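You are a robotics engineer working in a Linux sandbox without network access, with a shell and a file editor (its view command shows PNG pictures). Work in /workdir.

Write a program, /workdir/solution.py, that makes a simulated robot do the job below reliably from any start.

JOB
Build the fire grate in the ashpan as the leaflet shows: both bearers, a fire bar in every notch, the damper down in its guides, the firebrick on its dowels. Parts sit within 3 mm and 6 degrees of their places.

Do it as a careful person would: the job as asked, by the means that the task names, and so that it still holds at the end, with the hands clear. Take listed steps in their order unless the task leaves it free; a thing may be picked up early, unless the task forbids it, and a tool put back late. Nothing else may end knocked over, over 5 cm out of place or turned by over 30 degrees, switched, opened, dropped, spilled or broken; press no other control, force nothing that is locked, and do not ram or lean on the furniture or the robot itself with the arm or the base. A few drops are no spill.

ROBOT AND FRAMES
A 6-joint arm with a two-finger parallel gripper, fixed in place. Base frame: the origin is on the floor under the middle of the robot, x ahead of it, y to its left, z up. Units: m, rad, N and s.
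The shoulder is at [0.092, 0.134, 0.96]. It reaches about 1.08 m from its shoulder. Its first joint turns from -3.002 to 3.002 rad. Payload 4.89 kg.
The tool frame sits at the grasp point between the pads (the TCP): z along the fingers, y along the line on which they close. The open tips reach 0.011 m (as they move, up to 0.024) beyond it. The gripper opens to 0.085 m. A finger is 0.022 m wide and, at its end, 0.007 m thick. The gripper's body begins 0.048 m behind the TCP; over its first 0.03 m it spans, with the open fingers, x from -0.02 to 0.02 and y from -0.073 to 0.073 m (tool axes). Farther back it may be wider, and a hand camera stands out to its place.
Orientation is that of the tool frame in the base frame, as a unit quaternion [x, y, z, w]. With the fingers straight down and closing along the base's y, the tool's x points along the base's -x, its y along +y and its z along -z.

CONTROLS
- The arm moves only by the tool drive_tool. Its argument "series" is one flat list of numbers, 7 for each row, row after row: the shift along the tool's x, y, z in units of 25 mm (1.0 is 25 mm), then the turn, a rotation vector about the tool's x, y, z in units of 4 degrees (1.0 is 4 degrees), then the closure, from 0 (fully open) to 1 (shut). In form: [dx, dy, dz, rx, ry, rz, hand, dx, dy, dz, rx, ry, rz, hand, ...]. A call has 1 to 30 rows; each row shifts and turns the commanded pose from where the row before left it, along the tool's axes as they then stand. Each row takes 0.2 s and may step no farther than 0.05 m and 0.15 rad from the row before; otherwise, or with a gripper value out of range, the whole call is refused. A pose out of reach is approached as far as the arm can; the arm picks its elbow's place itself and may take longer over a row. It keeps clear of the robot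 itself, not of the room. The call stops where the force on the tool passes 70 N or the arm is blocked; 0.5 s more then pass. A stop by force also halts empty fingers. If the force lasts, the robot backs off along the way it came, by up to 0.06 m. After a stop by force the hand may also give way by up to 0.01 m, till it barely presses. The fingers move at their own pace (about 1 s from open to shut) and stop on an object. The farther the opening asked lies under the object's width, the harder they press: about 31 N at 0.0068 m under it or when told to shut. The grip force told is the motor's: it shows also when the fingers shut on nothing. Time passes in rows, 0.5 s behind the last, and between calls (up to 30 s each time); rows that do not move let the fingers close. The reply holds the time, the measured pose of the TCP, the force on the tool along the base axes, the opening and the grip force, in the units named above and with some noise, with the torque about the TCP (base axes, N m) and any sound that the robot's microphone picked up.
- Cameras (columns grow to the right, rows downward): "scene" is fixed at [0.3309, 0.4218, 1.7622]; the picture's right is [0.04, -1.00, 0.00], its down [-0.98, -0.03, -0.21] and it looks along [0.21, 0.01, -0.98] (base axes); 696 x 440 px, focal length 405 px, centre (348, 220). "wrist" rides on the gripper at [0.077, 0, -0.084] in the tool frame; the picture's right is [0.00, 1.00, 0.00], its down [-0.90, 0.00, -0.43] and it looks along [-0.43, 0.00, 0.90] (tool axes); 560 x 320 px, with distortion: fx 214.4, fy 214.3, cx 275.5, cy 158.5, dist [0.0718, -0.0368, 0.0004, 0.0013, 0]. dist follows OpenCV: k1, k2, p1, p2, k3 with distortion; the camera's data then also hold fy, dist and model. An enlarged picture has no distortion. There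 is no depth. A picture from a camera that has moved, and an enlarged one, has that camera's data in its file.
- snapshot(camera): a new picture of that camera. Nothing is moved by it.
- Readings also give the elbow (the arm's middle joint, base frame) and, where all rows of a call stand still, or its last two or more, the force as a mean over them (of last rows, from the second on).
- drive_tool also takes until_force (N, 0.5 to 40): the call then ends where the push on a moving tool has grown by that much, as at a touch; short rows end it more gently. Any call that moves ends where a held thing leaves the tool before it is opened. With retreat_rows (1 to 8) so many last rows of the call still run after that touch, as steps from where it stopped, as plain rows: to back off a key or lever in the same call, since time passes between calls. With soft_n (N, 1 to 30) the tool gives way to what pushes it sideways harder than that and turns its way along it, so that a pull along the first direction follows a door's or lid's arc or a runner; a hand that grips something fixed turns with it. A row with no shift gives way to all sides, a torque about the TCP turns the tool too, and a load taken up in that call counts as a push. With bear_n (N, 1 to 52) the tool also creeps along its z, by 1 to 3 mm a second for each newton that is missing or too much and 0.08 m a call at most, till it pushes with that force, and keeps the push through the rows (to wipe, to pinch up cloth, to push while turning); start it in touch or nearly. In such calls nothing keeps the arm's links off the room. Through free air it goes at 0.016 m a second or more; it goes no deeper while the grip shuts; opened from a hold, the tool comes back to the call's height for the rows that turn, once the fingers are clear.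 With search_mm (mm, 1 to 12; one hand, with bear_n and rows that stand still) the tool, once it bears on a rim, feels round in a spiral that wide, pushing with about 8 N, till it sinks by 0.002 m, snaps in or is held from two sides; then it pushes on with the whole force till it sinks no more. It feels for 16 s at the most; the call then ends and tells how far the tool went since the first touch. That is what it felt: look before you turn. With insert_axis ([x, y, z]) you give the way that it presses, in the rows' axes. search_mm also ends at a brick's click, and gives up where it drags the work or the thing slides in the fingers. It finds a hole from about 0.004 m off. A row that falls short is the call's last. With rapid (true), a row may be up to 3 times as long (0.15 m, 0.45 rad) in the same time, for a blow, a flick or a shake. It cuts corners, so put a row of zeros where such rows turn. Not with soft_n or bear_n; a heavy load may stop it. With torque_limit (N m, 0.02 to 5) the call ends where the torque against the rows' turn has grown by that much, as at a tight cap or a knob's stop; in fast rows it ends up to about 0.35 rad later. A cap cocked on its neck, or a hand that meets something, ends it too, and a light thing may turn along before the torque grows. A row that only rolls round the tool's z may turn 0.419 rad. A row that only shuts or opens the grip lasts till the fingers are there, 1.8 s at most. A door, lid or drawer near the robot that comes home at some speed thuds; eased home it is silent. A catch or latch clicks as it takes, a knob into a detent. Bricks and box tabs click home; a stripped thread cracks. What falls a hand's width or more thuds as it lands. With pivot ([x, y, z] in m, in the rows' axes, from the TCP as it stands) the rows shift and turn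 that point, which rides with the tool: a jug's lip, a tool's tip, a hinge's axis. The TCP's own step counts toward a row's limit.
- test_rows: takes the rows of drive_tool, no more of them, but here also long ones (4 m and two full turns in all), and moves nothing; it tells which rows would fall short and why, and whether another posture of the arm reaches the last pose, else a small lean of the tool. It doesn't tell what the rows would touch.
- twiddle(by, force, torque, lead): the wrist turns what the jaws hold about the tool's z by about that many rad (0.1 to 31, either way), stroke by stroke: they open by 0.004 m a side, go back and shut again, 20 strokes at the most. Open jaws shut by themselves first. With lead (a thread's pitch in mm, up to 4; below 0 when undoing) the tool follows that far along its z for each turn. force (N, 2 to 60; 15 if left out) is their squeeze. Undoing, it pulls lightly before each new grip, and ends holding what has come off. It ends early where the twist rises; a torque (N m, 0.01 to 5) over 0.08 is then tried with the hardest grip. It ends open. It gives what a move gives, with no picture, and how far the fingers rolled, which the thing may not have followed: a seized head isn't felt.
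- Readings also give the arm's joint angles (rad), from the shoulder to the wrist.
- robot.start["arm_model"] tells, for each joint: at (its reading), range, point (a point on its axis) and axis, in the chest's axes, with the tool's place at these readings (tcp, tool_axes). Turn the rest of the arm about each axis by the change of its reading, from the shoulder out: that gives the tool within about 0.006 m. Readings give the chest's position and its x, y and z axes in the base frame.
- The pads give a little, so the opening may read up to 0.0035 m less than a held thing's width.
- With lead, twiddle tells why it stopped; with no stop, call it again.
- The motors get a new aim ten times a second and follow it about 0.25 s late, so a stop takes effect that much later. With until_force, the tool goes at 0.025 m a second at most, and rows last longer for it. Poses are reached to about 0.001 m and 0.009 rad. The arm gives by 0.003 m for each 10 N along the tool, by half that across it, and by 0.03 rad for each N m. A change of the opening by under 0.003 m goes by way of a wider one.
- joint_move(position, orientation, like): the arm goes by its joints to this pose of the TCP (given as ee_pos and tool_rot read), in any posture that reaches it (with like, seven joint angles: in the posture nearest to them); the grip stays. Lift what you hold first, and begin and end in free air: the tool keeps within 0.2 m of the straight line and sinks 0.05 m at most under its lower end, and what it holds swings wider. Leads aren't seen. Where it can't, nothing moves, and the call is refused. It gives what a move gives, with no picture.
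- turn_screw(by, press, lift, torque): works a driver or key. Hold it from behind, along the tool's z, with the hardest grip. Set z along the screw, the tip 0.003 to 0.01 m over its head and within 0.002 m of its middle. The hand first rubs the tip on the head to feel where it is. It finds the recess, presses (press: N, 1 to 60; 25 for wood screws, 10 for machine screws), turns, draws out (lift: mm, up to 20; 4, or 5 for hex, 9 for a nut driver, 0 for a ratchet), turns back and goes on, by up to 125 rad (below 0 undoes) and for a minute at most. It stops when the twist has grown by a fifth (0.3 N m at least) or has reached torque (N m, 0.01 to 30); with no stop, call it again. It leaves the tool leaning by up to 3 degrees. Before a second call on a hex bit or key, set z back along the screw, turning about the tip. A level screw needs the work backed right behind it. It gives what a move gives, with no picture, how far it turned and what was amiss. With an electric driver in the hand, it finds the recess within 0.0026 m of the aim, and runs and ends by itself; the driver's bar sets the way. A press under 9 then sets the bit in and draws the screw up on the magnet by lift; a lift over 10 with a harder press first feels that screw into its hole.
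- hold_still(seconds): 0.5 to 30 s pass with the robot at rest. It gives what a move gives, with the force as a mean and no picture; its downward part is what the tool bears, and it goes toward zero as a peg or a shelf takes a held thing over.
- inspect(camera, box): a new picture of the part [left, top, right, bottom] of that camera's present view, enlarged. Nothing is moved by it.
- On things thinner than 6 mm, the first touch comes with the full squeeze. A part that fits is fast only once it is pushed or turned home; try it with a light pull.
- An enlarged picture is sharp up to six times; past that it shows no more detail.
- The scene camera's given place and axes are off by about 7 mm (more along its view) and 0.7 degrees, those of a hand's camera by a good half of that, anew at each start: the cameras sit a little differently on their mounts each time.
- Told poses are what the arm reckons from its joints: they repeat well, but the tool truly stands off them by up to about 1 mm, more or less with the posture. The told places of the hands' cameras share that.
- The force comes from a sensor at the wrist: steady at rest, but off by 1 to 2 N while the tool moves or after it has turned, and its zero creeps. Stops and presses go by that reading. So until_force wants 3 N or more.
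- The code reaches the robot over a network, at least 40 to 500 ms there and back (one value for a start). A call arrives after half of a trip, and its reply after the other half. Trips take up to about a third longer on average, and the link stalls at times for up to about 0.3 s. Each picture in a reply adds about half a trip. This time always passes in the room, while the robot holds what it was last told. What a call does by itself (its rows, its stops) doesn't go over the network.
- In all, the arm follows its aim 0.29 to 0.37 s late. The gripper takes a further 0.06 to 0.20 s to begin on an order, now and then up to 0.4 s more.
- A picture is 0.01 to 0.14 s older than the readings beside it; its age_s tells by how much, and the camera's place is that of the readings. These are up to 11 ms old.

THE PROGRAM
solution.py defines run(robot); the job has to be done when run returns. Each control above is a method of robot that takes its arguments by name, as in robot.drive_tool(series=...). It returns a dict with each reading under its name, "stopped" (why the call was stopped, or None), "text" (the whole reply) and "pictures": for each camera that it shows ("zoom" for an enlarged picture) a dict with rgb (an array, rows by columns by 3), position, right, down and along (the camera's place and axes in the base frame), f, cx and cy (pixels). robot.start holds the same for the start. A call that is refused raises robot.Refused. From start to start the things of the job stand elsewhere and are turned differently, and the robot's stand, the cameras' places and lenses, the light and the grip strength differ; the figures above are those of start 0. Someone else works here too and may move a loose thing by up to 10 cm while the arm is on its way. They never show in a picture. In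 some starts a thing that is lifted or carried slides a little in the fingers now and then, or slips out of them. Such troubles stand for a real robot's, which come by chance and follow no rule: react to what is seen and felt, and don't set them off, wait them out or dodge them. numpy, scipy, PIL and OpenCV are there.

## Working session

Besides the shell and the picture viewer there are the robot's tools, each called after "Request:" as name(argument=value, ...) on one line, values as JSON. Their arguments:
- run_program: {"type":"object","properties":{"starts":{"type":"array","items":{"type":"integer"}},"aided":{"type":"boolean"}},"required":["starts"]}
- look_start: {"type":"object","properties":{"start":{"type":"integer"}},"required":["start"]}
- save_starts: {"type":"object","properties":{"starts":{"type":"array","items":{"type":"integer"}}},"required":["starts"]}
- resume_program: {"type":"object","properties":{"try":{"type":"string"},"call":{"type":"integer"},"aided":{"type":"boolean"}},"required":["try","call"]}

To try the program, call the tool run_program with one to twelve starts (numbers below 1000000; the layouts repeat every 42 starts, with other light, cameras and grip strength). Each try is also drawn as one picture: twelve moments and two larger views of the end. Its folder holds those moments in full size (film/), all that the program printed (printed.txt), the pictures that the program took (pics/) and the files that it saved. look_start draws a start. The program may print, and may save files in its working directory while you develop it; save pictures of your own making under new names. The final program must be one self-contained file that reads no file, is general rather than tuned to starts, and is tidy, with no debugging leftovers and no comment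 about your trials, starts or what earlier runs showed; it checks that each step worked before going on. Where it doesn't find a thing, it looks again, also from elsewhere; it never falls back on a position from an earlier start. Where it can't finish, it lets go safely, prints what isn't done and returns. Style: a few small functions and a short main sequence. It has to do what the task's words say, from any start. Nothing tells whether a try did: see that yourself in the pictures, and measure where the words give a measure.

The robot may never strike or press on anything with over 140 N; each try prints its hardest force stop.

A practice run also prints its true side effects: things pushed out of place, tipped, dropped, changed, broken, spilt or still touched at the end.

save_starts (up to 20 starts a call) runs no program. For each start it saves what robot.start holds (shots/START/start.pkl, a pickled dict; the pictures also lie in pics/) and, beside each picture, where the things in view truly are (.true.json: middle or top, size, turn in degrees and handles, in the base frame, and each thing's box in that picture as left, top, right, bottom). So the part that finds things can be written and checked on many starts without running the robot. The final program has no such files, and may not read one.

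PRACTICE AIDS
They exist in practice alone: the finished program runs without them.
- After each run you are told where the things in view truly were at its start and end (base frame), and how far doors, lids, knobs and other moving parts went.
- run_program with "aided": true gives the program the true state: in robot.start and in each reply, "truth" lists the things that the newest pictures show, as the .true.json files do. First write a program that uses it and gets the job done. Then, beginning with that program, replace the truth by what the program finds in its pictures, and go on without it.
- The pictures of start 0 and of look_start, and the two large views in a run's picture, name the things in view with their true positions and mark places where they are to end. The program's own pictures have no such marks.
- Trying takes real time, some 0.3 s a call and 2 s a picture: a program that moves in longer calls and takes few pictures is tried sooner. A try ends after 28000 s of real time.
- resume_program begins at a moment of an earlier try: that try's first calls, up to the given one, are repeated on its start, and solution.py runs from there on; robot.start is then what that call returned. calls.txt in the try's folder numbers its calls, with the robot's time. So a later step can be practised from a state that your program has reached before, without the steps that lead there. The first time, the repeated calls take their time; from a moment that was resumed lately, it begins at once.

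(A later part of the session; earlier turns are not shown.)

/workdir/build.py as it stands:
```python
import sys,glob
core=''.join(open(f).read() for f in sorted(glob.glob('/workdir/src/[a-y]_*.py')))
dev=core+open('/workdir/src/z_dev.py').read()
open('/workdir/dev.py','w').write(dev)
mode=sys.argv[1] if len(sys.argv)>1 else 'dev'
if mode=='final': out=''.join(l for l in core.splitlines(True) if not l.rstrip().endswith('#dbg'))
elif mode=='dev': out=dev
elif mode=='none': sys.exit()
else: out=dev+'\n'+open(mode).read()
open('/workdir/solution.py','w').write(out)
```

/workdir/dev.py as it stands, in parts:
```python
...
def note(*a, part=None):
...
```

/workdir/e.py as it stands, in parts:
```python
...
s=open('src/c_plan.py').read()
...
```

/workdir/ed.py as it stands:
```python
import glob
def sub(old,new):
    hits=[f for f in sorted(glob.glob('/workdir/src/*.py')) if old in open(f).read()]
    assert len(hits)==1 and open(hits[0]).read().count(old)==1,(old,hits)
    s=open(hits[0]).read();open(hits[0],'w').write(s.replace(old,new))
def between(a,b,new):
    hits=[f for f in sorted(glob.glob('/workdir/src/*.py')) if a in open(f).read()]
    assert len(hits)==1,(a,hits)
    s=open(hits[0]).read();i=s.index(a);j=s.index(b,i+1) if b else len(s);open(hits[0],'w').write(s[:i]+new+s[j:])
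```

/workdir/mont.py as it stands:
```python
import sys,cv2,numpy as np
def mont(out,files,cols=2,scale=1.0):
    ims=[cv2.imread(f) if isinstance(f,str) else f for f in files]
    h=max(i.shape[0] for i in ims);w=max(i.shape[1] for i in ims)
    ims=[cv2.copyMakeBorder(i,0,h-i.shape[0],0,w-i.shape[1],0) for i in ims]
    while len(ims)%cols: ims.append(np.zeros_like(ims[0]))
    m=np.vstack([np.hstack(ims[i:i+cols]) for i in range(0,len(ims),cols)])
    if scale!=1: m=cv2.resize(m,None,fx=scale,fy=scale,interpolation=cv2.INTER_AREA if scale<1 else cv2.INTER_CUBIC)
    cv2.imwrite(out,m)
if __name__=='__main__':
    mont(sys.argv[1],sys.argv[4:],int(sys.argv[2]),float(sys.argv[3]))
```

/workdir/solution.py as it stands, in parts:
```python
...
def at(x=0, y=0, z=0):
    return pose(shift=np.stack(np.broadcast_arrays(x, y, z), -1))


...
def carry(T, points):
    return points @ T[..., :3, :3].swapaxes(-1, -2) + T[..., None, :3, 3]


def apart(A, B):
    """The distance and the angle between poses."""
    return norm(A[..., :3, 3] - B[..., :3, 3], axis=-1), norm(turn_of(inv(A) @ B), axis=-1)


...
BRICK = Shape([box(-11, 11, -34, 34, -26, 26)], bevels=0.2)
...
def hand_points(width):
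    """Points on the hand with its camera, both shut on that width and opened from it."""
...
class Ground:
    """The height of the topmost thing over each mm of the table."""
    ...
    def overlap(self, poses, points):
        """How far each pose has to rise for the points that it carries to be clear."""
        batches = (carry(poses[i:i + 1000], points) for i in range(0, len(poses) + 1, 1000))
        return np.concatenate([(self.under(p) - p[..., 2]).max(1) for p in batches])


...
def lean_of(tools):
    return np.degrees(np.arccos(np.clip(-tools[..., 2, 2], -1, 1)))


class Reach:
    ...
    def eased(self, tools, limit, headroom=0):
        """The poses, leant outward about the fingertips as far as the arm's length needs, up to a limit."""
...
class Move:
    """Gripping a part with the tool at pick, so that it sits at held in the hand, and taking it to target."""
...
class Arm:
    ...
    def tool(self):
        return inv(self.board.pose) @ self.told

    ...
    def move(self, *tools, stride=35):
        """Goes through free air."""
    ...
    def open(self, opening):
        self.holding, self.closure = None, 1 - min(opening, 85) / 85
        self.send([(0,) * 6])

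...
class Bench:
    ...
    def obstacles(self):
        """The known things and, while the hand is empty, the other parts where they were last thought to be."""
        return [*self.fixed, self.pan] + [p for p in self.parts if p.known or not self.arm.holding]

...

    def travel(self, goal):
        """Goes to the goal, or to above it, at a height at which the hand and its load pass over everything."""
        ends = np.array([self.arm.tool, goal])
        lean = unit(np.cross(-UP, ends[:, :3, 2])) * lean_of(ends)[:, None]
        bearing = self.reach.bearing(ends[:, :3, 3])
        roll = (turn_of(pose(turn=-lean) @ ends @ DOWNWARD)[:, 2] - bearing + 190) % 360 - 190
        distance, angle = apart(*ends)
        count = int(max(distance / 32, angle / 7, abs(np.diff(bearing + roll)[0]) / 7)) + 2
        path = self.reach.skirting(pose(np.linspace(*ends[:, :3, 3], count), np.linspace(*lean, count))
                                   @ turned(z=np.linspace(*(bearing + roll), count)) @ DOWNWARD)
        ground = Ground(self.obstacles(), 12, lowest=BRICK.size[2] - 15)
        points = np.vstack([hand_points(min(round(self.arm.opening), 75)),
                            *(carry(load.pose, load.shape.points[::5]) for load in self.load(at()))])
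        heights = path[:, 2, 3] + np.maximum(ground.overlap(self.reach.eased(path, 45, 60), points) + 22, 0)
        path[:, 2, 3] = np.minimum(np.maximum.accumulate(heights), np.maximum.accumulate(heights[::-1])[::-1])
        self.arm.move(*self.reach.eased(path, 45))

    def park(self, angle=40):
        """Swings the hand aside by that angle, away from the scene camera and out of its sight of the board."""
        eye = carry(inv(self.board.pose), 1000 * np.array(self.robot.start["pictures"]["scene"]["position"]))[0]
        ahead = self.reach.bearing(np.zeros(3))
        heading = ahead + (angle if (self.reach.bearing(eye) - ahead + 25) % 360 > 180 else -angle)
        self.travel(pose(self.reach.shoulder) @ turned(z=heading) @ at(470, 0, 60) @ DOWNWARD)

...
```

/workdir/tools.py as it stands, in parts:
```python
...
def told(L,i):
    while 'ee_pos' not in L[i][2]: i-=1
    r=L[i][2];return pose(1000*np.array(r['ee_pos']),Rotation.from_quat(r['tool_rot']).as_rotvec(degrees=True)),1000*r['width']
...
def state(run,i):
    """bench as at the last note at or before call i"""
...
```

```bash
cd /workdir && python3 - <<'E'
from ed import *
between('''        ground = Ground(self.obstacles(), 12, lowest=BRICK.size[2] - 15)''','''    def park(''','''        path[:, 2, 3] = self.safe_heights(path)
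        self.arm.move(*self.reach.eased(path, 45))

''')
sub('''    def travel(self, goal):
        """Goes to the goal, or to above it, at a height at which the hand and its load pass over everything."""''',
'''    def safe_heights(self, path):
        """Heights at which the hand passes over everything, even with a load that has slid to the fingertips."""
        points, slack = hand_points(min(round(self.arm.opening), 75)), 0
        for load in self.load(at()):
            held = carry(load.pose, load.shape.points[::5])
            slack = int(np.clip(points[:, 2].max() - held[:, 2].min(), 0, 26))
            points = np.vstack([points, held])
        ground = Ground(self.obstacles(), 12 + slack, lowest=BRICK.size[2] - 15 - slack)
        heights = path[:, 2, 3] + np.maximum(ground.overlap(self.reach.eased(path, 45, 60), points) + 22 + slack, 0)
        return np.minimum(np.maximum.accumulate(heights), np.maximum.accumulate(heights[::-1])[::-1])

    def travel(self, goal):
        """Goes to the goal, or to above it, at a safe height."""''')
E
python3 build.py dev; python3 -m py_compile solution.py; cat > t.py <<'E'
from tools import *
for run in ('037_start133','037_start130'):
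  for c,a,_ in [s for s in pickle.load(open(f'runs/{run}/states.pkl','rb')) if s[1][0]=='PLAN'][-4:]+([s for s in pickle.load(open(f'runs/{run}/states.pkl','rb')) if s[1][0]=='PLAN'][3:4] if '133' in run else []):
    L,b,_=state(run,c);_,name,cost,w,l1,l2,held,target=a
    b.arm.told,b.arm.opening=told(L,c+6);b.arm.holding=w
    p=min((p for p in b.parts if p.name==name),key=lambda p:apart(p.pose,b.arm.tool@held)[0]);p.known=False
    b.move=Move(p,0,None,w,held,target,None);out=[];b.arm.move=lambda *t,**k: out.append(np.array(t))
    t0=time.time();b.travel(target@inv(held));P_=out[0]
    print(name,'%.1fs'%(time.time()-t0),'low',carry(P_@held,p.shape.corners)[...,2].min(1).round().astype(int),'lean %.0f %.0f (plan %.0f %.0f)'%(*lean_of(P_[[0,-1]]),l1,l2))
E
python3 t.py
```

```text
damper plate 0.4s low [59 59 59 59 59 65 92 92 92 92 92 92 92] lean 7 7 (plan 7 7)
firebrick 0.5s low [ 59  63  64  64  64  64  64  77  82 104] lean 17 15 (plan 16 15)
firebrick 0.5s low [59 60 60 61 59 59 59 59 59] lean 15 15 (plan 15 15)
firebrick 0.5s low [ 59  59  77  81  84  90  91  99 100 101 101 103 104 104] lean 60 30 (plan 60 30)
fire bar 0.4s low [75 75 75 86 95 95 95 95 95] lean 0 0 (plan 0 0)
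fire bar 0.4s low [ 59  83  82  82  84  85  88  95  98  98 103 103 103 104 104 103 103 104] lean 30 60 (plan 30 60)
damper plate 0.3s low [59 60 60 60 60 60 66 93 93 93 93 93 93 93] lean 17 15 (plan 16 15)
firebrick 0.5s low [ 59  59  59  59  59  59  59  77 104 104] lean 0 1 (plan 0 1)
firebrick 0.5s low [ 59  59  59  59  59  59  60  77 104 104] lean 0 1 (plan 0 1)
```

```bash
cd /workdir && python3 build.py final && python3 -m py_compile solution.py && awk 'length>120' solution.py; cp solution.py final_043.py
```

```text
(no output)
```

Request:
run_program(starts=[42817,42172,42860,42903,42946,42989,43032,43075,43118,43161,43204,43247])

```text
start 42817: the program ran to its end; ended at 648 s after 257 calls; force stops 0; side effects: none; picture: runs/043_start42817/film.png
truly, at the start (base frame, m): grate bearer middle [0.753, 0.244, 0.765], turned -45.0 degrees; grate bearer middle [0.788, 0.209, 0.765], turned -45.0 degrees; fire bar middle [0.354, 0.445, 0.763], turned -45.0 degrees; fire bar middle [0.382, 0.474, 0.763], turned -45.0 degrees; fire bar middle [0.41, 0.502, 0.763], turned -45.0 degrees; fire bar middle [0.438, 0.53, 0.763], turned -45.0 degrees; fire bar middle [0.467, 0.559, 0.763], turned -45.0 degrees; fire bar middle [0.495, 0.587, 0.763], turned -45.0 degrees; fire bar middle [0.523, 0.615, 0.763], turned -45.0 degrees; damper plate middle [0.87, 0.191, 0.781], turned -45.0 degrees; firebrick middle [0.734, 0.083, 0.775], turned 9.0 degrees; fire grate board middle [0.612, 0.357, 0.752], turned -45.0 degrees; ashpan middle [0.642, 0.376, 0.767], turned -45.0 degrees
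truly, at the end (base frame, m): grate bearer middle [0.601, 0.418, 0.78], turned -45.0 degrees; grate bearer middle [0.672, 0.347, 0.78], turned -45.0 degrees; fire bar middle [0.61, 0.354, 0.791], turned -45.0 degrees; fire bar middle [0.664, 0.409, 0.791], turned -45.0 degrees; fire bar middle [0.656, 0.4, 0.791], turned -45.0 degrees; fire bar middle [0.646, 0.391, 0.791], turned -45.0 degrees; fire bar middle [0.637, 0.381, 0.791], turned -45.0 degrees; fire bar middle [0.628, 0.372, 0.791], turned -45.0 degrees; fire bar middle [0.618, 0.364, 0.791], turned -45.0 degrees; damper plate middle [0.573, 0.446, 0.785], turned -45.0 degrees; firebrick middle [0.706, 0.31, 0.805], turned -45.0 degrees
Setback: the part slipped out of the fingers.
The fire grate is built.

start 42172: the program ran to its end; ended at 706 s after 276 calls; force stops 0; side effects: none; picture: runs/043_start42172/film.png
truly, at the start (base frame, m): grate bearer middle [0.894, 0.244, 0.765], turned -45.0 degrees; grate bearer middle [0.93, 0.209, 0.765], turned -45.0 degrees; fire bar middle [0.495, 0.445, 0.763], turned -45.0 degrees; fire bar middle [0.523, 0.474, 0.763], turned -45.0 degrees; fire bar middle [0.552, 0.502, 0.763], turned -45.0 degrees; fire bar middle [0.58, 0.53, 0.763], turned -45.0 degrees; fire bar middle [0.608, 0.559, 0.763], turned -45.0 degrees; fire bar middle [0.636, 0.587, 0.763], turned -45.0 degrees; fire bar middle [0.665, 0.615, 0.763], turned -45.0 degrees; damper plate middle [1.011, 0.191, 0.781], turned -45.0 degrees; firebrick middle [0.909, 0.038, 0.775], turned 15.0 degrees; fire grate board middle [0.753, 0.357, 0.752], turned -45.0 degrees; ashpan middle [0.783, 0.376, 0.767], turned -45.0 degrees
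truly, at the end (base frame, m): grate bearer middle [0.742, 0.417, 0.78], turned -45.0 degrees; grate bearer middle [0.813, 0.346, 0.78], turned -45.0 degrees; fire bar middle [0.75, 0.355, 0.791], turned -45.0 degrees; fire bar middle [0.805, 0.409, 0.791], turned -45.0 degrees; fire bar middle [0.797, 0.4, 0.791], turned -45.0 degrees; fire bar middle [0.788, 0.391, 0.791], turned -45.0 degrees; fire bar middle [0.777, 0.382, 0.791], turned -45.0 degrees; fire bar middle [0.769, 0.372, 0.791], turned -45.0 degrees; fire bar middle [0.76, 0.363, 0.791], turned -45.0 degrees; damper plate middle [0.714, 0.446, 0.785], turned -45.0 degrees; firebrick middle [0.849, 0.311, 0.805], turned -45.0 degrees
Setback: the part slipped out of the fingers.
Setback: the part slipped out of the fingers.
The fire grate is built.

start 42860: the program ran to its end; ended at 700 s after 253 calls; force stops 0; side effects: none; picture: runs/043_start42860/film.png
truly, at the start (base frame, m): grate bearer middle [0.859, 0.35, 0.765], turned -45.0 degrees; grate bearer middle [0.894, 0.315, 0.765], turned -45.0 degrees; fire bar middle [0.46, 0.552, 0.763], turned -45.0 degrees; fire bar middle [0.488, 0.58, 0.763], turned -45.0 degrees; fire bar middle [0.516, 0.608, 0.763], turned -45.0 degrees; fire bar middle [0.544, 0.636, 0.763], turned -45.0 degrees; fire bar middle [0.573, 0.665, 0.763], turned -45.0 degrees; fire bar middle [0.601, 0.693, 0.763], turned -45.0 degrees; fire bar middle [0.629, 0.721, 0.763], turned -45.0 degrees; damper plate middle [0.976, 0.297, 0.781], turned -45.0 degrees; firebrick middle [0.998, 0.45, 0.751], turned -149.0 degrees
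truly, at the end (base frame, m): grate bearer middle [0.707, 0.523, 0.78], turned -45.0 degrees; grate bearer middle [0.778, 0.453, 0.78], turned -45.0 degrees; fire bar middle [0.715, 0.46, 0.791], turned -45.0 degrees; fire bar middle [0.77, 0.516, 0.791], turned -44.0 degrees; fire bar middle [0.761, 0.507, 0.791], turned -45.0 degrees; fire bar middle [0.751, 0.497, 0.791], turned -44.0 degrees; fire bar middle [0.742, 0.488, 0.791], turned -44.0 degrees; fire bar middle [0.734, 0.478, 0.791], turned -45.0 degrees; fire bar middle [0.725, 0.469, 0.791], turned -44.0 degrees; damper plate middle [0.679, 0.552, 0.785], turned -45.0 degrees; firebrick middle [0.814, 0.417, 0.805], turned -45.0 degrees
The fire grate is built.

start 42903: the program ran to its end; ended at 744 s after 272 calls; force stops 0; side effects: none; picture: runs/043_start42903/film.png
truly, at the start (base frame, m): grate bearer middle [0.824, 0.173, 0.765], turned -45.0 degrees; grate bearer middle [0.859, 0.138, 0.765], turned -45.0 degrees; fire bar middle [0.424, 0.375, 0.763], turned -45.0 degrees; fire bar middle [0.453, 0.403, 0.763], turned -45.0 degrees; fire bar middle [0.481, 0.431, 0.763], turned -45.0 degrees; fire bar middle [0.509, 0.46, 0.763], turned -45.0 degrees; fire bar middle [0.537, 0.488, 0.763], turned -45.0 degrees; fire bar middle [0.566, 0.516, 0.763], turned -45.0 degrees; fire bar middle [0.594, 0.544, 0.763], turned -45.0 degrees; damper plate middle [0.94, 0.12, 0.781], turned -45.0 degrees; firebrick middle [1.06, 0.164, 0.751], turned 175.0 degrees
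truly, at the end (base frame, m): grate bearer middle [0.672, 0.347, 0.78], turned -45.0 degrees; grate bearer middle [0.743, 0.276, 0.78], turned -45.0 degrees; fire bar middle [0.68, 0.284, 0.791], turned -45.0 degrees; fire bar middle [0.735, 0.34, 0.791], turned -45.0 degrees; fire bar middle [0.727, 0.33, 0.791], turned -45.0 degrees; fire bar middle [0.716, 0.321, 0.791], turned -45.0 degrees; fire bar middle [0.707, 0.311, 0.791], turned -45.0 degrees; fire bar middle [0.699, 0.301, 0.791], turned -45.0 degrees; fire bar middle [0.69, 0.293, 0.791], turned -45.0 degrees; damper plate middle [0.643, 0.375, 0.785], turned -45.0 degrees; firebrick middle [0.778, 0.241, 0.805], turned -45.0 degrees
Setback: the part slipped out of the fingers.
The fire grate is built.

start 42946: the program ran to its end; ended at 645 s after 258 calls; force stops 0; side effects: none; picture: runs/043_start42946/film.png
truly, at the start (base frame, m): grate bearer middle [0.859, 0.279, 0.765], turned -45.0 degrees; grate bearer middle [0.894, 0.244, 0.765], turned -45.0 degrees; fire bar middle [0.46, 0.481, 0.763], turned -45.0 degrees; fire bar middle [0.488, 0.509, 0.763], turned -45.0 degrees; fire bar middle [0.516, 0.537, 0.763], turned -45.0 degrees; fire bar middle [0.544, 0.566, 0.763], turned -45.0 degrees; fire bar middle [0.573, 0.594, 0.763], turned -45.0 degrees; fire bar middle [0.601, 0.622, 0.763], turned -45.0 degrees; fire bar middle [0.629, 0.651, 0.763], turned -45.0 degrees; damper plate middle [0.976, 0.226, 0.781], turned -45.0 degrees; firebrick middle [0.777, 0.101, 0.773], turned -73.0 degrees
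truly, at the end (base frame, m): grate bearer middle [0.707, 0.453, 0.78], turned -45.0 degrees; grate bearer middle [0.778, 0.382, 0.78], turned -45.0 degrees; fire bar middle [0.715, 0.39, 0.791], turned -45.0 degrees; fire bar middle [0.77, 0.445, 0.791], turned -45.0 degrees; fire bar middle [0.761, 0.436, 0.791], turned -45.0 degrees; fire bar middle [0.752, 0.426, 0.791], turned -45.0 degrees; fire bar middle [0.742, 0.417, 0.791], turned -45.0 degrees; fire bar middle [0.734, 0.408, 0.791], turned -45.0 degrees; fire bar middle [0.724, 0.398, 0.791], turned -45.0 degrees; damper plate middle [0.678, 0.482, 0.785], turned -45.0 degrees; firebrick middle [0.814, 0.346, 0.805], turned -45.0 degrees
Setback: the grate bearer does not go down.
The fire grate is built.

start 42989: the program ran to its end; ended at 710 s after 257 calls; force stops 0; side effects: none; picture: runs/043_start42989/film.png
truly, at the start (base frame, m): grate bearer middle [0.682, 0.244, 0.765], turned -45.0 degrees; grate bearer middle [0.718, 0.209, 0.765], turned -45.0 degrees; fire bar middle [0.283, 0.445, 0.763], turned -45.0 degrees; fire bar middle [0.311, 0.474, 0.763], turned -45.0 degrees; fire bar middle [0.339, 0.502, 0.763], turned -45.0 degrees; fire bar middle [0.368, 0.53, 0.763], turned -45.0 degrees; fire bar middle [0.396, 0.559, 0.763], turned -45.0 degrees; fire bar middle [0.424, 0.587, 0.763], turned -45.0 degrees; fire bar middle [0.453, 0.615, 0.763], turned -45.0 degrees; damper plate middle [0.799, 0.191, 0.781], turned -45.0 degrees; firebrick middle [0.554, 0.24, 0.775], turned 111.0 degrees
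truly, at the end (base frame, m): grate bearer middle [0.53, 0.417, 0.78], turned -45.0 degrees; grate bearer middle [0.601, 0.347, 0.78], turned -45.0 degrees; fire bar middle [0.538, 0.354, 0.791], turned 135.0 degrees; fire bar middle [0.594, 0.409, 0.791], turned 135.0 degrees; fire bar middle [0.584, 0.401, 0.791], turned 135.0 degrees; fire bar middle [0.575, 0.391, 0.791], turned 135.0 degrees; fire bar middle [0.565, 0.382, 0.791], turned 135.0 degrees; fire bar middle [0.556, 0.372, 0.791], turned 135.0 degrees; fire bar middle [0.547, 0.363, 0.791], turned 135.0 degrees; damper plate middle [0.502, 0.446, 0.785], turned -45.0 degrees; firebrick middle [0.636, 0.311, 0.805], turned 135.0 degrees
Setback: the part slipped out of the fingers.
The fire grate is built.

start 43032: the program ran to its end; ended at 658 s after 237 calls; force stops 0; side effects: none; picture: runs/043_start43032/film.png
truly, at the start (base frame, m): grate bearer middle [0.753, 0.244, 0.765], turned -45.0 degrees; grate bearer middle [0.788, 0.209, 0.765], turned -45.0 degrees; fire bar middle [0.354, 0.445, 0.763], turned -45.0 degrees; fire bar middle [0.382, 0.474, 0.763], turned -45.0 degrees; fire bar middle [0.41, 0.502, 0.763], turned -45.0 degrees; fire bar middle [0.438, 0.53, 0.763], turned -45.0 degrees; fire bar middle [0.467, 0.559, 0.763], turned -45.0 degrees; fire bar middle [0.495, 0.587, 0.763], turned -45.0 degrees; fire bar middle [0.523, 0.615, 0.763], turned -45.0 degrees; damper plate middle [0.87, 0.191, 0.781], turned -45.0 degrees; firebrick middle [0.762, 0.469, 0.766], turned 47.0 degrees
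truly, at the end (base frame, m): grate bearer middle [0.601, 0.417, 0.78], turned -45.0 degrees; grate bearer middle [0.672, 0.346, 0.78], turned -45.0 degrees; fire bar middle [0.608, 0.354, 0.791], turned -45.0 degrees; fire bar middle [0.664, 0.409, 0.791], turned -45.0 degrees; fire bar middle [0.654, 0.4, 0.791], turned -45.0 degrees; fire bar middle [0.646, 0.391, 0.791], turned -45.0 degrees; fire bar middle [0.636, 0.382, 0.791], turned -45.0 degrees; fire bar middle [0.627, 0.372, 0.791], turned -45.0 degrees; fire bar middle [0.618, 0.363, 0.791], turned -45.0 degrees; damper plate middle [0.572, 0.445, 0.785], turned -45.0 degrees; firebrick middle [0.708, 0.311, 0.805], turned -45.0 degrees
The fire grate is built.

start 43075: the program ran to its end; ended at 673 s after 238 calls; force stops 0; side effects: none; picture: runs/043_start43075/film.png
truly, at the start (base frame, m): grate bearer middle [0.859, 0.279, 0.765], turned -45.0 degrees; grate bearer middle [0.894, 0.244, 0.765], turned -45.0 degrees; fire bar middle [0.46, 0.481, 0.763], turned -45.0 degrees; fire bar middle [0.488, 0.509, 0.763], turned -45.0 degrees; fire bar middle [0.516, 0.537, 0.763], turned -45.0 degrees; fire bar middle [0.544, 0.566, 0.763], turned -45.0 degrees; fire bar middle [0.573, 0.594, 0.763], turned -45.0 degrees; fire bar middle [0.601, 0.622, 0.763], turned -45.0 degrees; fire bar middle [0.629, 0.651, 0.763], turned -45.0 degrees; damper plate middle [0.976, 0.226, 0.781], turned -45.0 degrees; firebrick middle [0.81, 0.1, 0.775], turned -175.0 degrees
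truly, at the end (base frame, m): grate bearer middle [0.706, 0.453, 0.78], turned -45.0 degrees; grate bearer middle [0.778, 0.382, 0.78], turned -45.0 degrees; fire bar middle [0.715, 0.39, 0.791], turned -45.0 degrees; fire bar middle [0.769, 0.445, 0.791], turned -45.0 degrees; fire bar middle [0.76, 0.436, 0.791], turned -44.0 degrees; fire bar middle [0.751, 0.427, 0.791], turned -45.0 degrees; fire bar middle [0.741, 0.418, 0.791], turned -44.0 degrees; fire bar middle [0.733, 0.408, 0.791], turned -44.0 degrees; fire bar middle [0.724, 0.399, 0.791], turned -45.0 degrees; damper plate middle [0.678, 0.482, 0.785], turned -45.0 degrees; firebrick middle [0.814, 0.347, 0.805], turned 135.0 degrees
The fire grate is built.

start 43118: the program ran to its end; ended at 549 s after 237 calls; force stops 0; side effects: none; picture: runs/043_start43118/film.png
truly, at the start (base frame, m): grate bearer middle [0.824, 0.173, 0.765], turned -45.0 degrees; grate bearer middle [0.859, 0.138, 0.765], turned -45.0 degrees; fire bar middle [0.424, 0.375, 0.763], turned -45.0 degrees; fire bar middle [0.453, 0.403, 0.763], turned -45.0 degrees; fire bar middle [0.481, 0.431, 0.763], turned -45.0 degrees; fire bar middle [0.509, 0.46, 0.763], turned -45.0 degrees; fire bar middle [0.537, 0.488, 0.763], turned -45.0 degrees; fire bar middle [0.566, 0.516, 0.763], turned -45.0 degrees; fire bar middle [0.594, 0.544, 0.763], turned -45.0 degrees; damper plate middle [0.94, 0.12, 0.781], turned -45.0 degrees; firebrick middle [0.742, 0.1, 0.775], turned 154.0 degrees; fire grate board middle [0.682, 0.286, 0.752], turned -45.0 degrees; ashpan middle [0.713, 0.305, 0.767], turned -45.0 degrees
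truly, at the end (base frame, m): grate bearer middle [0.672, 0.347, 0.78], turned -45.0 degrees; grate bearer middle [0.742, 0.276, 0.78], turned -45.0 degrees; fire bar middle [0.68, 0.284, 0.791], turned -45.0 degrees; fire bar middle [0.735, 0.339, 0.791], turned -45.0 degrees; fire bar middle [0.725, 0.33, 0.791], turned -45.0 degrees; fire bar middle [0.717, 0.32, 0.791], turned -45.0 degrees; fire bar middle [0.707, 0.312, 0.791], turned -45.0 degrees; fire bar middle [0.698, 0.302, 0.791], turned -45.0 degrees; fire bar middle [0.689, 0.293, 0.791], turned -45.0 degrees; damper plate middle [0.643, 0.375, 0.785], turned -45.0 degrees; firebrick middle [0.778, 0.24, 0.805], turned 135.0 degrees
The fire grate is built.

start 43161: the program ran to its end; ended at 655 s after 237 calls; force stops 0; side effects: none; picture: runs/043_start43161/film.png
truly, at the start (base frame, m): grate bearer middle [0.824, 0.315, 0.765], turned -45.0 degrees; grate bearer middle [0.859, 0.279, 0.765], turned -45.0 degrees; fire bar middle [0.424, 0.516, 0.763], turned -45.0 degrees; fire bar middle [0.453, 0.544, 0.763], turned -45.0 degrees; fire bar middle [0.481, 0.573, 0.763], turned -45.0 degrees; fire bar middle [0.509, 0.601, 0.763], turned -45.0 degrees; fire bar middle [0.537, 0.629, 0.763], turned -45.0 degrees; fire bar middle [0.566, 0.658, 0.763], turned -45.0 degrees; fire bar middle [0.594, 0.686, 0.763], turned -45.0 degrees; damper plate middle [0.94, 0.262, 0.781], turned -45.0 degrees; firebrick middle [0.87, 0.215, 0.775], turned -103.0 degrees; fire grate board middle [0.682, 0.428, 0.752], turned -45.0 degrees; ashpan middle [0.713, 0.447, 0.767], turned -45.0 degrees
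truly, at the end (base frame, m): grate bearer middle [0.672, 0.488, 0.78], turned -45.0 degrees; grate bearer middle [0.743, 0.417, 0.78], turned -45.0 degrees; fire bar middle [0.68, 0.425, 0.791], turned -45.0 degrees; fire bar middle [0.735, 0.481, 0.791], turned -45.0 degrees; fire bar middle [0.726, 0.471, 0.791], turned -45.0 degrees; fire bar middle [0.716, 0.462, 0.791], turned -45.0 degrees; fire bar middle [0.707, 0.452, 0.791], turned -45.0 degrees; fire bar middle [0.697, 0.443, 0.791], turned -45.0 degrees; fire bar middle [0.689, 0.434, 0.791], turned -45.0 degrees; damper plate middle [0.643, 0.517, 0.785], turned -45.0 degrees; firebrick middle [0.778, 0.382, 0.805], turned -45.0 degrees
The fire grate is built.

start 43204: the program ran to its end; ended at 635 s after 237 calls; force stops 0; side effects: none; picture: runs/043_start43204/film.png
truly, at the start (base frame, m): grate bearer middle [0.859, 0.209, 0.765], turned -45.0 degrees; grate bearer middle [0.894, 0.173, 0.765], turned -45.0 degrees; fire bar middle [0.46, 0.41, 0.763], turned -45.0 degrees; fire bar middle [0.488, 0.438, 0.763], turned -45.0 degrees; fire bar middle [0.516, 0.467, 0.763], turned -45.0 degrees; fire bar middle [0.544, 0.495, 0.763], turned -45.0 degrees; fire bar middle [0.573, 0.523, 0.763], turned -45.0 degrees; fire bar middle [0.601, 0.552, 0.763], turned -45.0 degrees; fire bar middle [0.629, 0.58, 0.763], turned -45.0 degrees; damper plate middle [0.976, 0.156, 0.781], turned -45.0 degrees; firebrick middle [0.738, 0.094, 0.775], turned -140.0 degrees; fire grate board middle [0.718, 0.322, 0.752], turned -45.0 degrees
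truly, at the end (base frame, m): grate bearer middle [0.707, 0.382, 0.78], turned -45.0 degrees; grate bearer middle [0.778, 0.311, 0.78], turned -45.0 degrees; fire bar middle [0.715, 0.319, 0.791], turned -45.0 degrees; fire bar middle [0.77, 0.374, 0.791], turned -45.0 degrees; fire bar middle [0.76, 0.366, 0.791], turned -45.0 degrees; fire bar middle [0.753, 0.355, 0.791], turned -45.0 degrees; fire bar middle [0.743, 0.347, 0.791], turned -45.0 degrees; fire bar middle [0.733, 0.337, 0.791], turned -45.0 degrees; fire bar middle [0.724, 0.328, 0.791], turned -45.0 degrees; damper plate middle [0.679, 0.411, 0.785], turned -45.0 degrees; firebrick middle [0.814, 0.276, 0.805], turned 135.0 degrees
The fire grate is built.

start 43247: the program ran to its end; ended at 686 s after 237 calls; force stops 0; side effects: none; picture: runs/043_start43247/film.png
truly, at the start (base frame, m): grate bearer middle [0.824, 0.103, 0.765], turned -45.0 degrees; grate bearer middle [0.859, 0.067, 0.765], turned -45.0 degrees; fire bar middle [0.424, 0.304, 0.763], turned -45.0 degrees; fire bar middle [0.453, 0.332, 0.763], turned -45.0 degrees; fire bar middle [0.481, 0.361, 0.763], turned -45.0 degrees; fire bar middle [0.509, 0.389, 0.763], turned -45.0 degrees; fire bar middle [0.537, 0.417, 0.763], turned -45.0 degrees; fire bar middle [0.566, 0.445, 0.763], turned -45.0 degrees; fire bar middle [0.594, 0.474, 0.763], turned -45.0 degrees; damper plate middle [0.94, 0.049, 0.781], turned -45.0 degrees; firebrick middle [0.851, -0.079, 0.775], turned 36.0 degrees; fire grate board middle [0.682, 0.216, 0.752], turned -45.0 degrees; ashpan middle [0.713, 0.235, 0.767], turned -45.0 degrees
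truly, at the end (base frame, m): grate bearer middle [0.672, 0.276, 0.78], turned -45.0 degrees; grate bearer middle [0.743, 0.205, 0.78], turned -45.0 degrees; fire bar middle [0.68, 0.212, 0.791], turned -45.0 degrees; fire bar middle [0.734, 0.268, 0.791], turned -45.0 degrees; fire bar middle [0.726, 0.259, 0.791], turned -45.0 degrees; fire bar middle [0.717, 0.25, 0.791], turned -45.0 degrees; fire bar middle [0.707, 0.24, 0.791], turned -45.0 degrees; fire bar middle [0.699, 0.231, 0.791], turned -45.0 degrees; fire bar middle [0.689, 0.222, 0.791], turned -45.0 degrees; damper plate middle [0.643, 0.304, 0.785], turned -45.0 degrees; firebrick middle [0.778, 0.169, 0.805], turned -45.0 degrees
The fire grate is built.
```

```bash
cd /workdir && cat > t2.py <<'E'
import numpy as np
# first two numbers: the damper's place at the start (fixes where the pan began); then the end places
D={42817:"870 191 601 418 672 347 610 354 664 409 656 400 646 391 637 381 628 372 618 364 573 446 706 310",
42172:"1011 191 742 417 813 346 750 355 805 409 797 400 788 391 777 382 769 372 760 363 714 446 849 311",
42860:"976 297 707 523 778 453 715 460 770 516 761 507 751 497 742 488 734 478 725 469 679 552 814 417",
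42903:"940 120 672 347 743 276 680 284 735 340 727 330 716 321 707 311 699 301 690 293 643 375 778 241",
42946:"976 226 707 453 778 382 715 390 770 445 761 436 752 426 742 417 734 408 724 398 678 482 814 346",
42989:"799 191 530 417 601 347 538 354 594 409 584 401 575 391 565 382 556 372 547 363 502 446 636 311",
43032:"870 191 601 417 672 346 608 354 664 409 654 400 646 391 636 382 627 372 618 363 572 445 708 311",
43075:"976 226 706 453 778 382 715 390 769 445 760 436 751 427 741 418 733 408 724 399 678 482 814 347",
43118:"940 120 672 347 742 276 680 284 735 339 725 330 717 320 707 312 698 302 689 293 643 375 778 240",
43161:"940 262 672 488 743 417 680 425 735 481 726 471 716 462 707 452 697 443 689 434 643 517 778 382",
43204:"976 156 707 382 778 311 715 319 770 374 760 366 753 355 743 347 733 337 724 328 679 411 814 276",
43247:"940 49 672 276 743 205 680 212 734 268 726 259 717 250 707 240 699 231 689 222 643 304 778 169"}
seats=np.array([-50,50,*(13j*k for k in range(-3,4)),-90.6,100.3]);u=np.exp(-.25j*np.pi)
for s,t in D.items():
    v=np.array(t.split(),float);p=v[::2]+1j*v[1::2];q=(p[1:]-p[0])/u+300+30j
    d=abs(q[:,None]-seats);print(s,'filled',len(set(d.argmin(1))),'worst %.1f mm'%d.min(1).max())
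E
python3 t2.py; cmp solution.py runs/043_start43247/solution.py && echo "solution.py is the tried file"; grep -c "dbg\|note(\|truth" solution.py; wc -l solution.py
```

```text
42817 filled 11 worst 1.9 mm
42172 filled 11 worst 1.2 mm
42860 filled 11 worst 0.9 mm
42903 filled 11 worst 2.1 mm
42946 filled 11 worst 1.2 mm
42989 filled 11 worst 0.9 mm
43032 filled 11 worst 1.1 mm
43075 filled 11 worst 2.0 mm
43118 filled 11 worst 1.2 mm
43161 filled 11 worst 1.1 mm
43204 filled 11 worst 1.6 mm
43247 filled 11 worst 1.6 mm
solution.py is the tried file
0
1270 solution.py
```

View /workdir/runs/043_start42903/film.png

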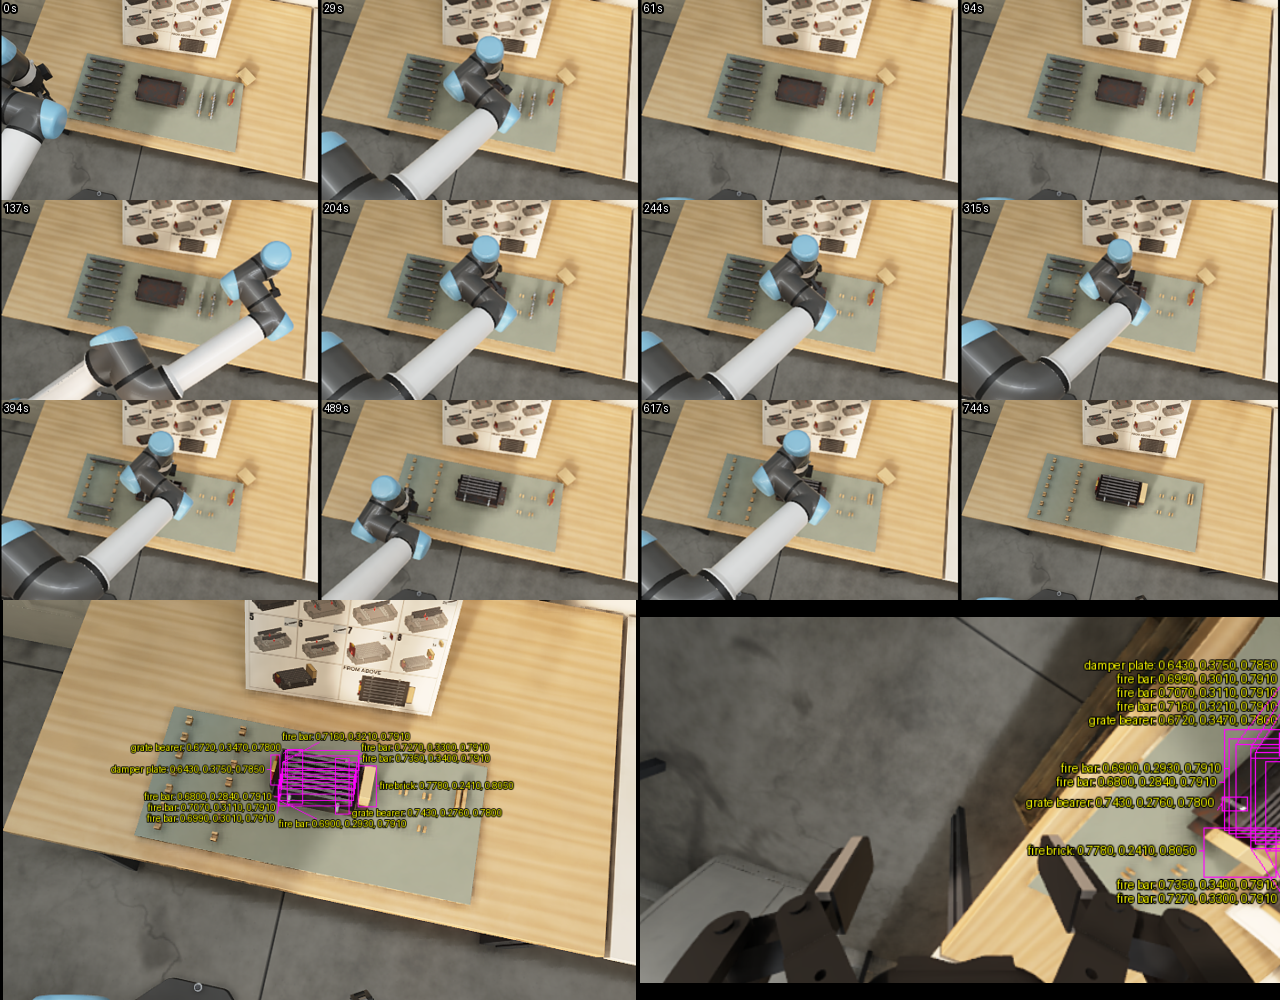

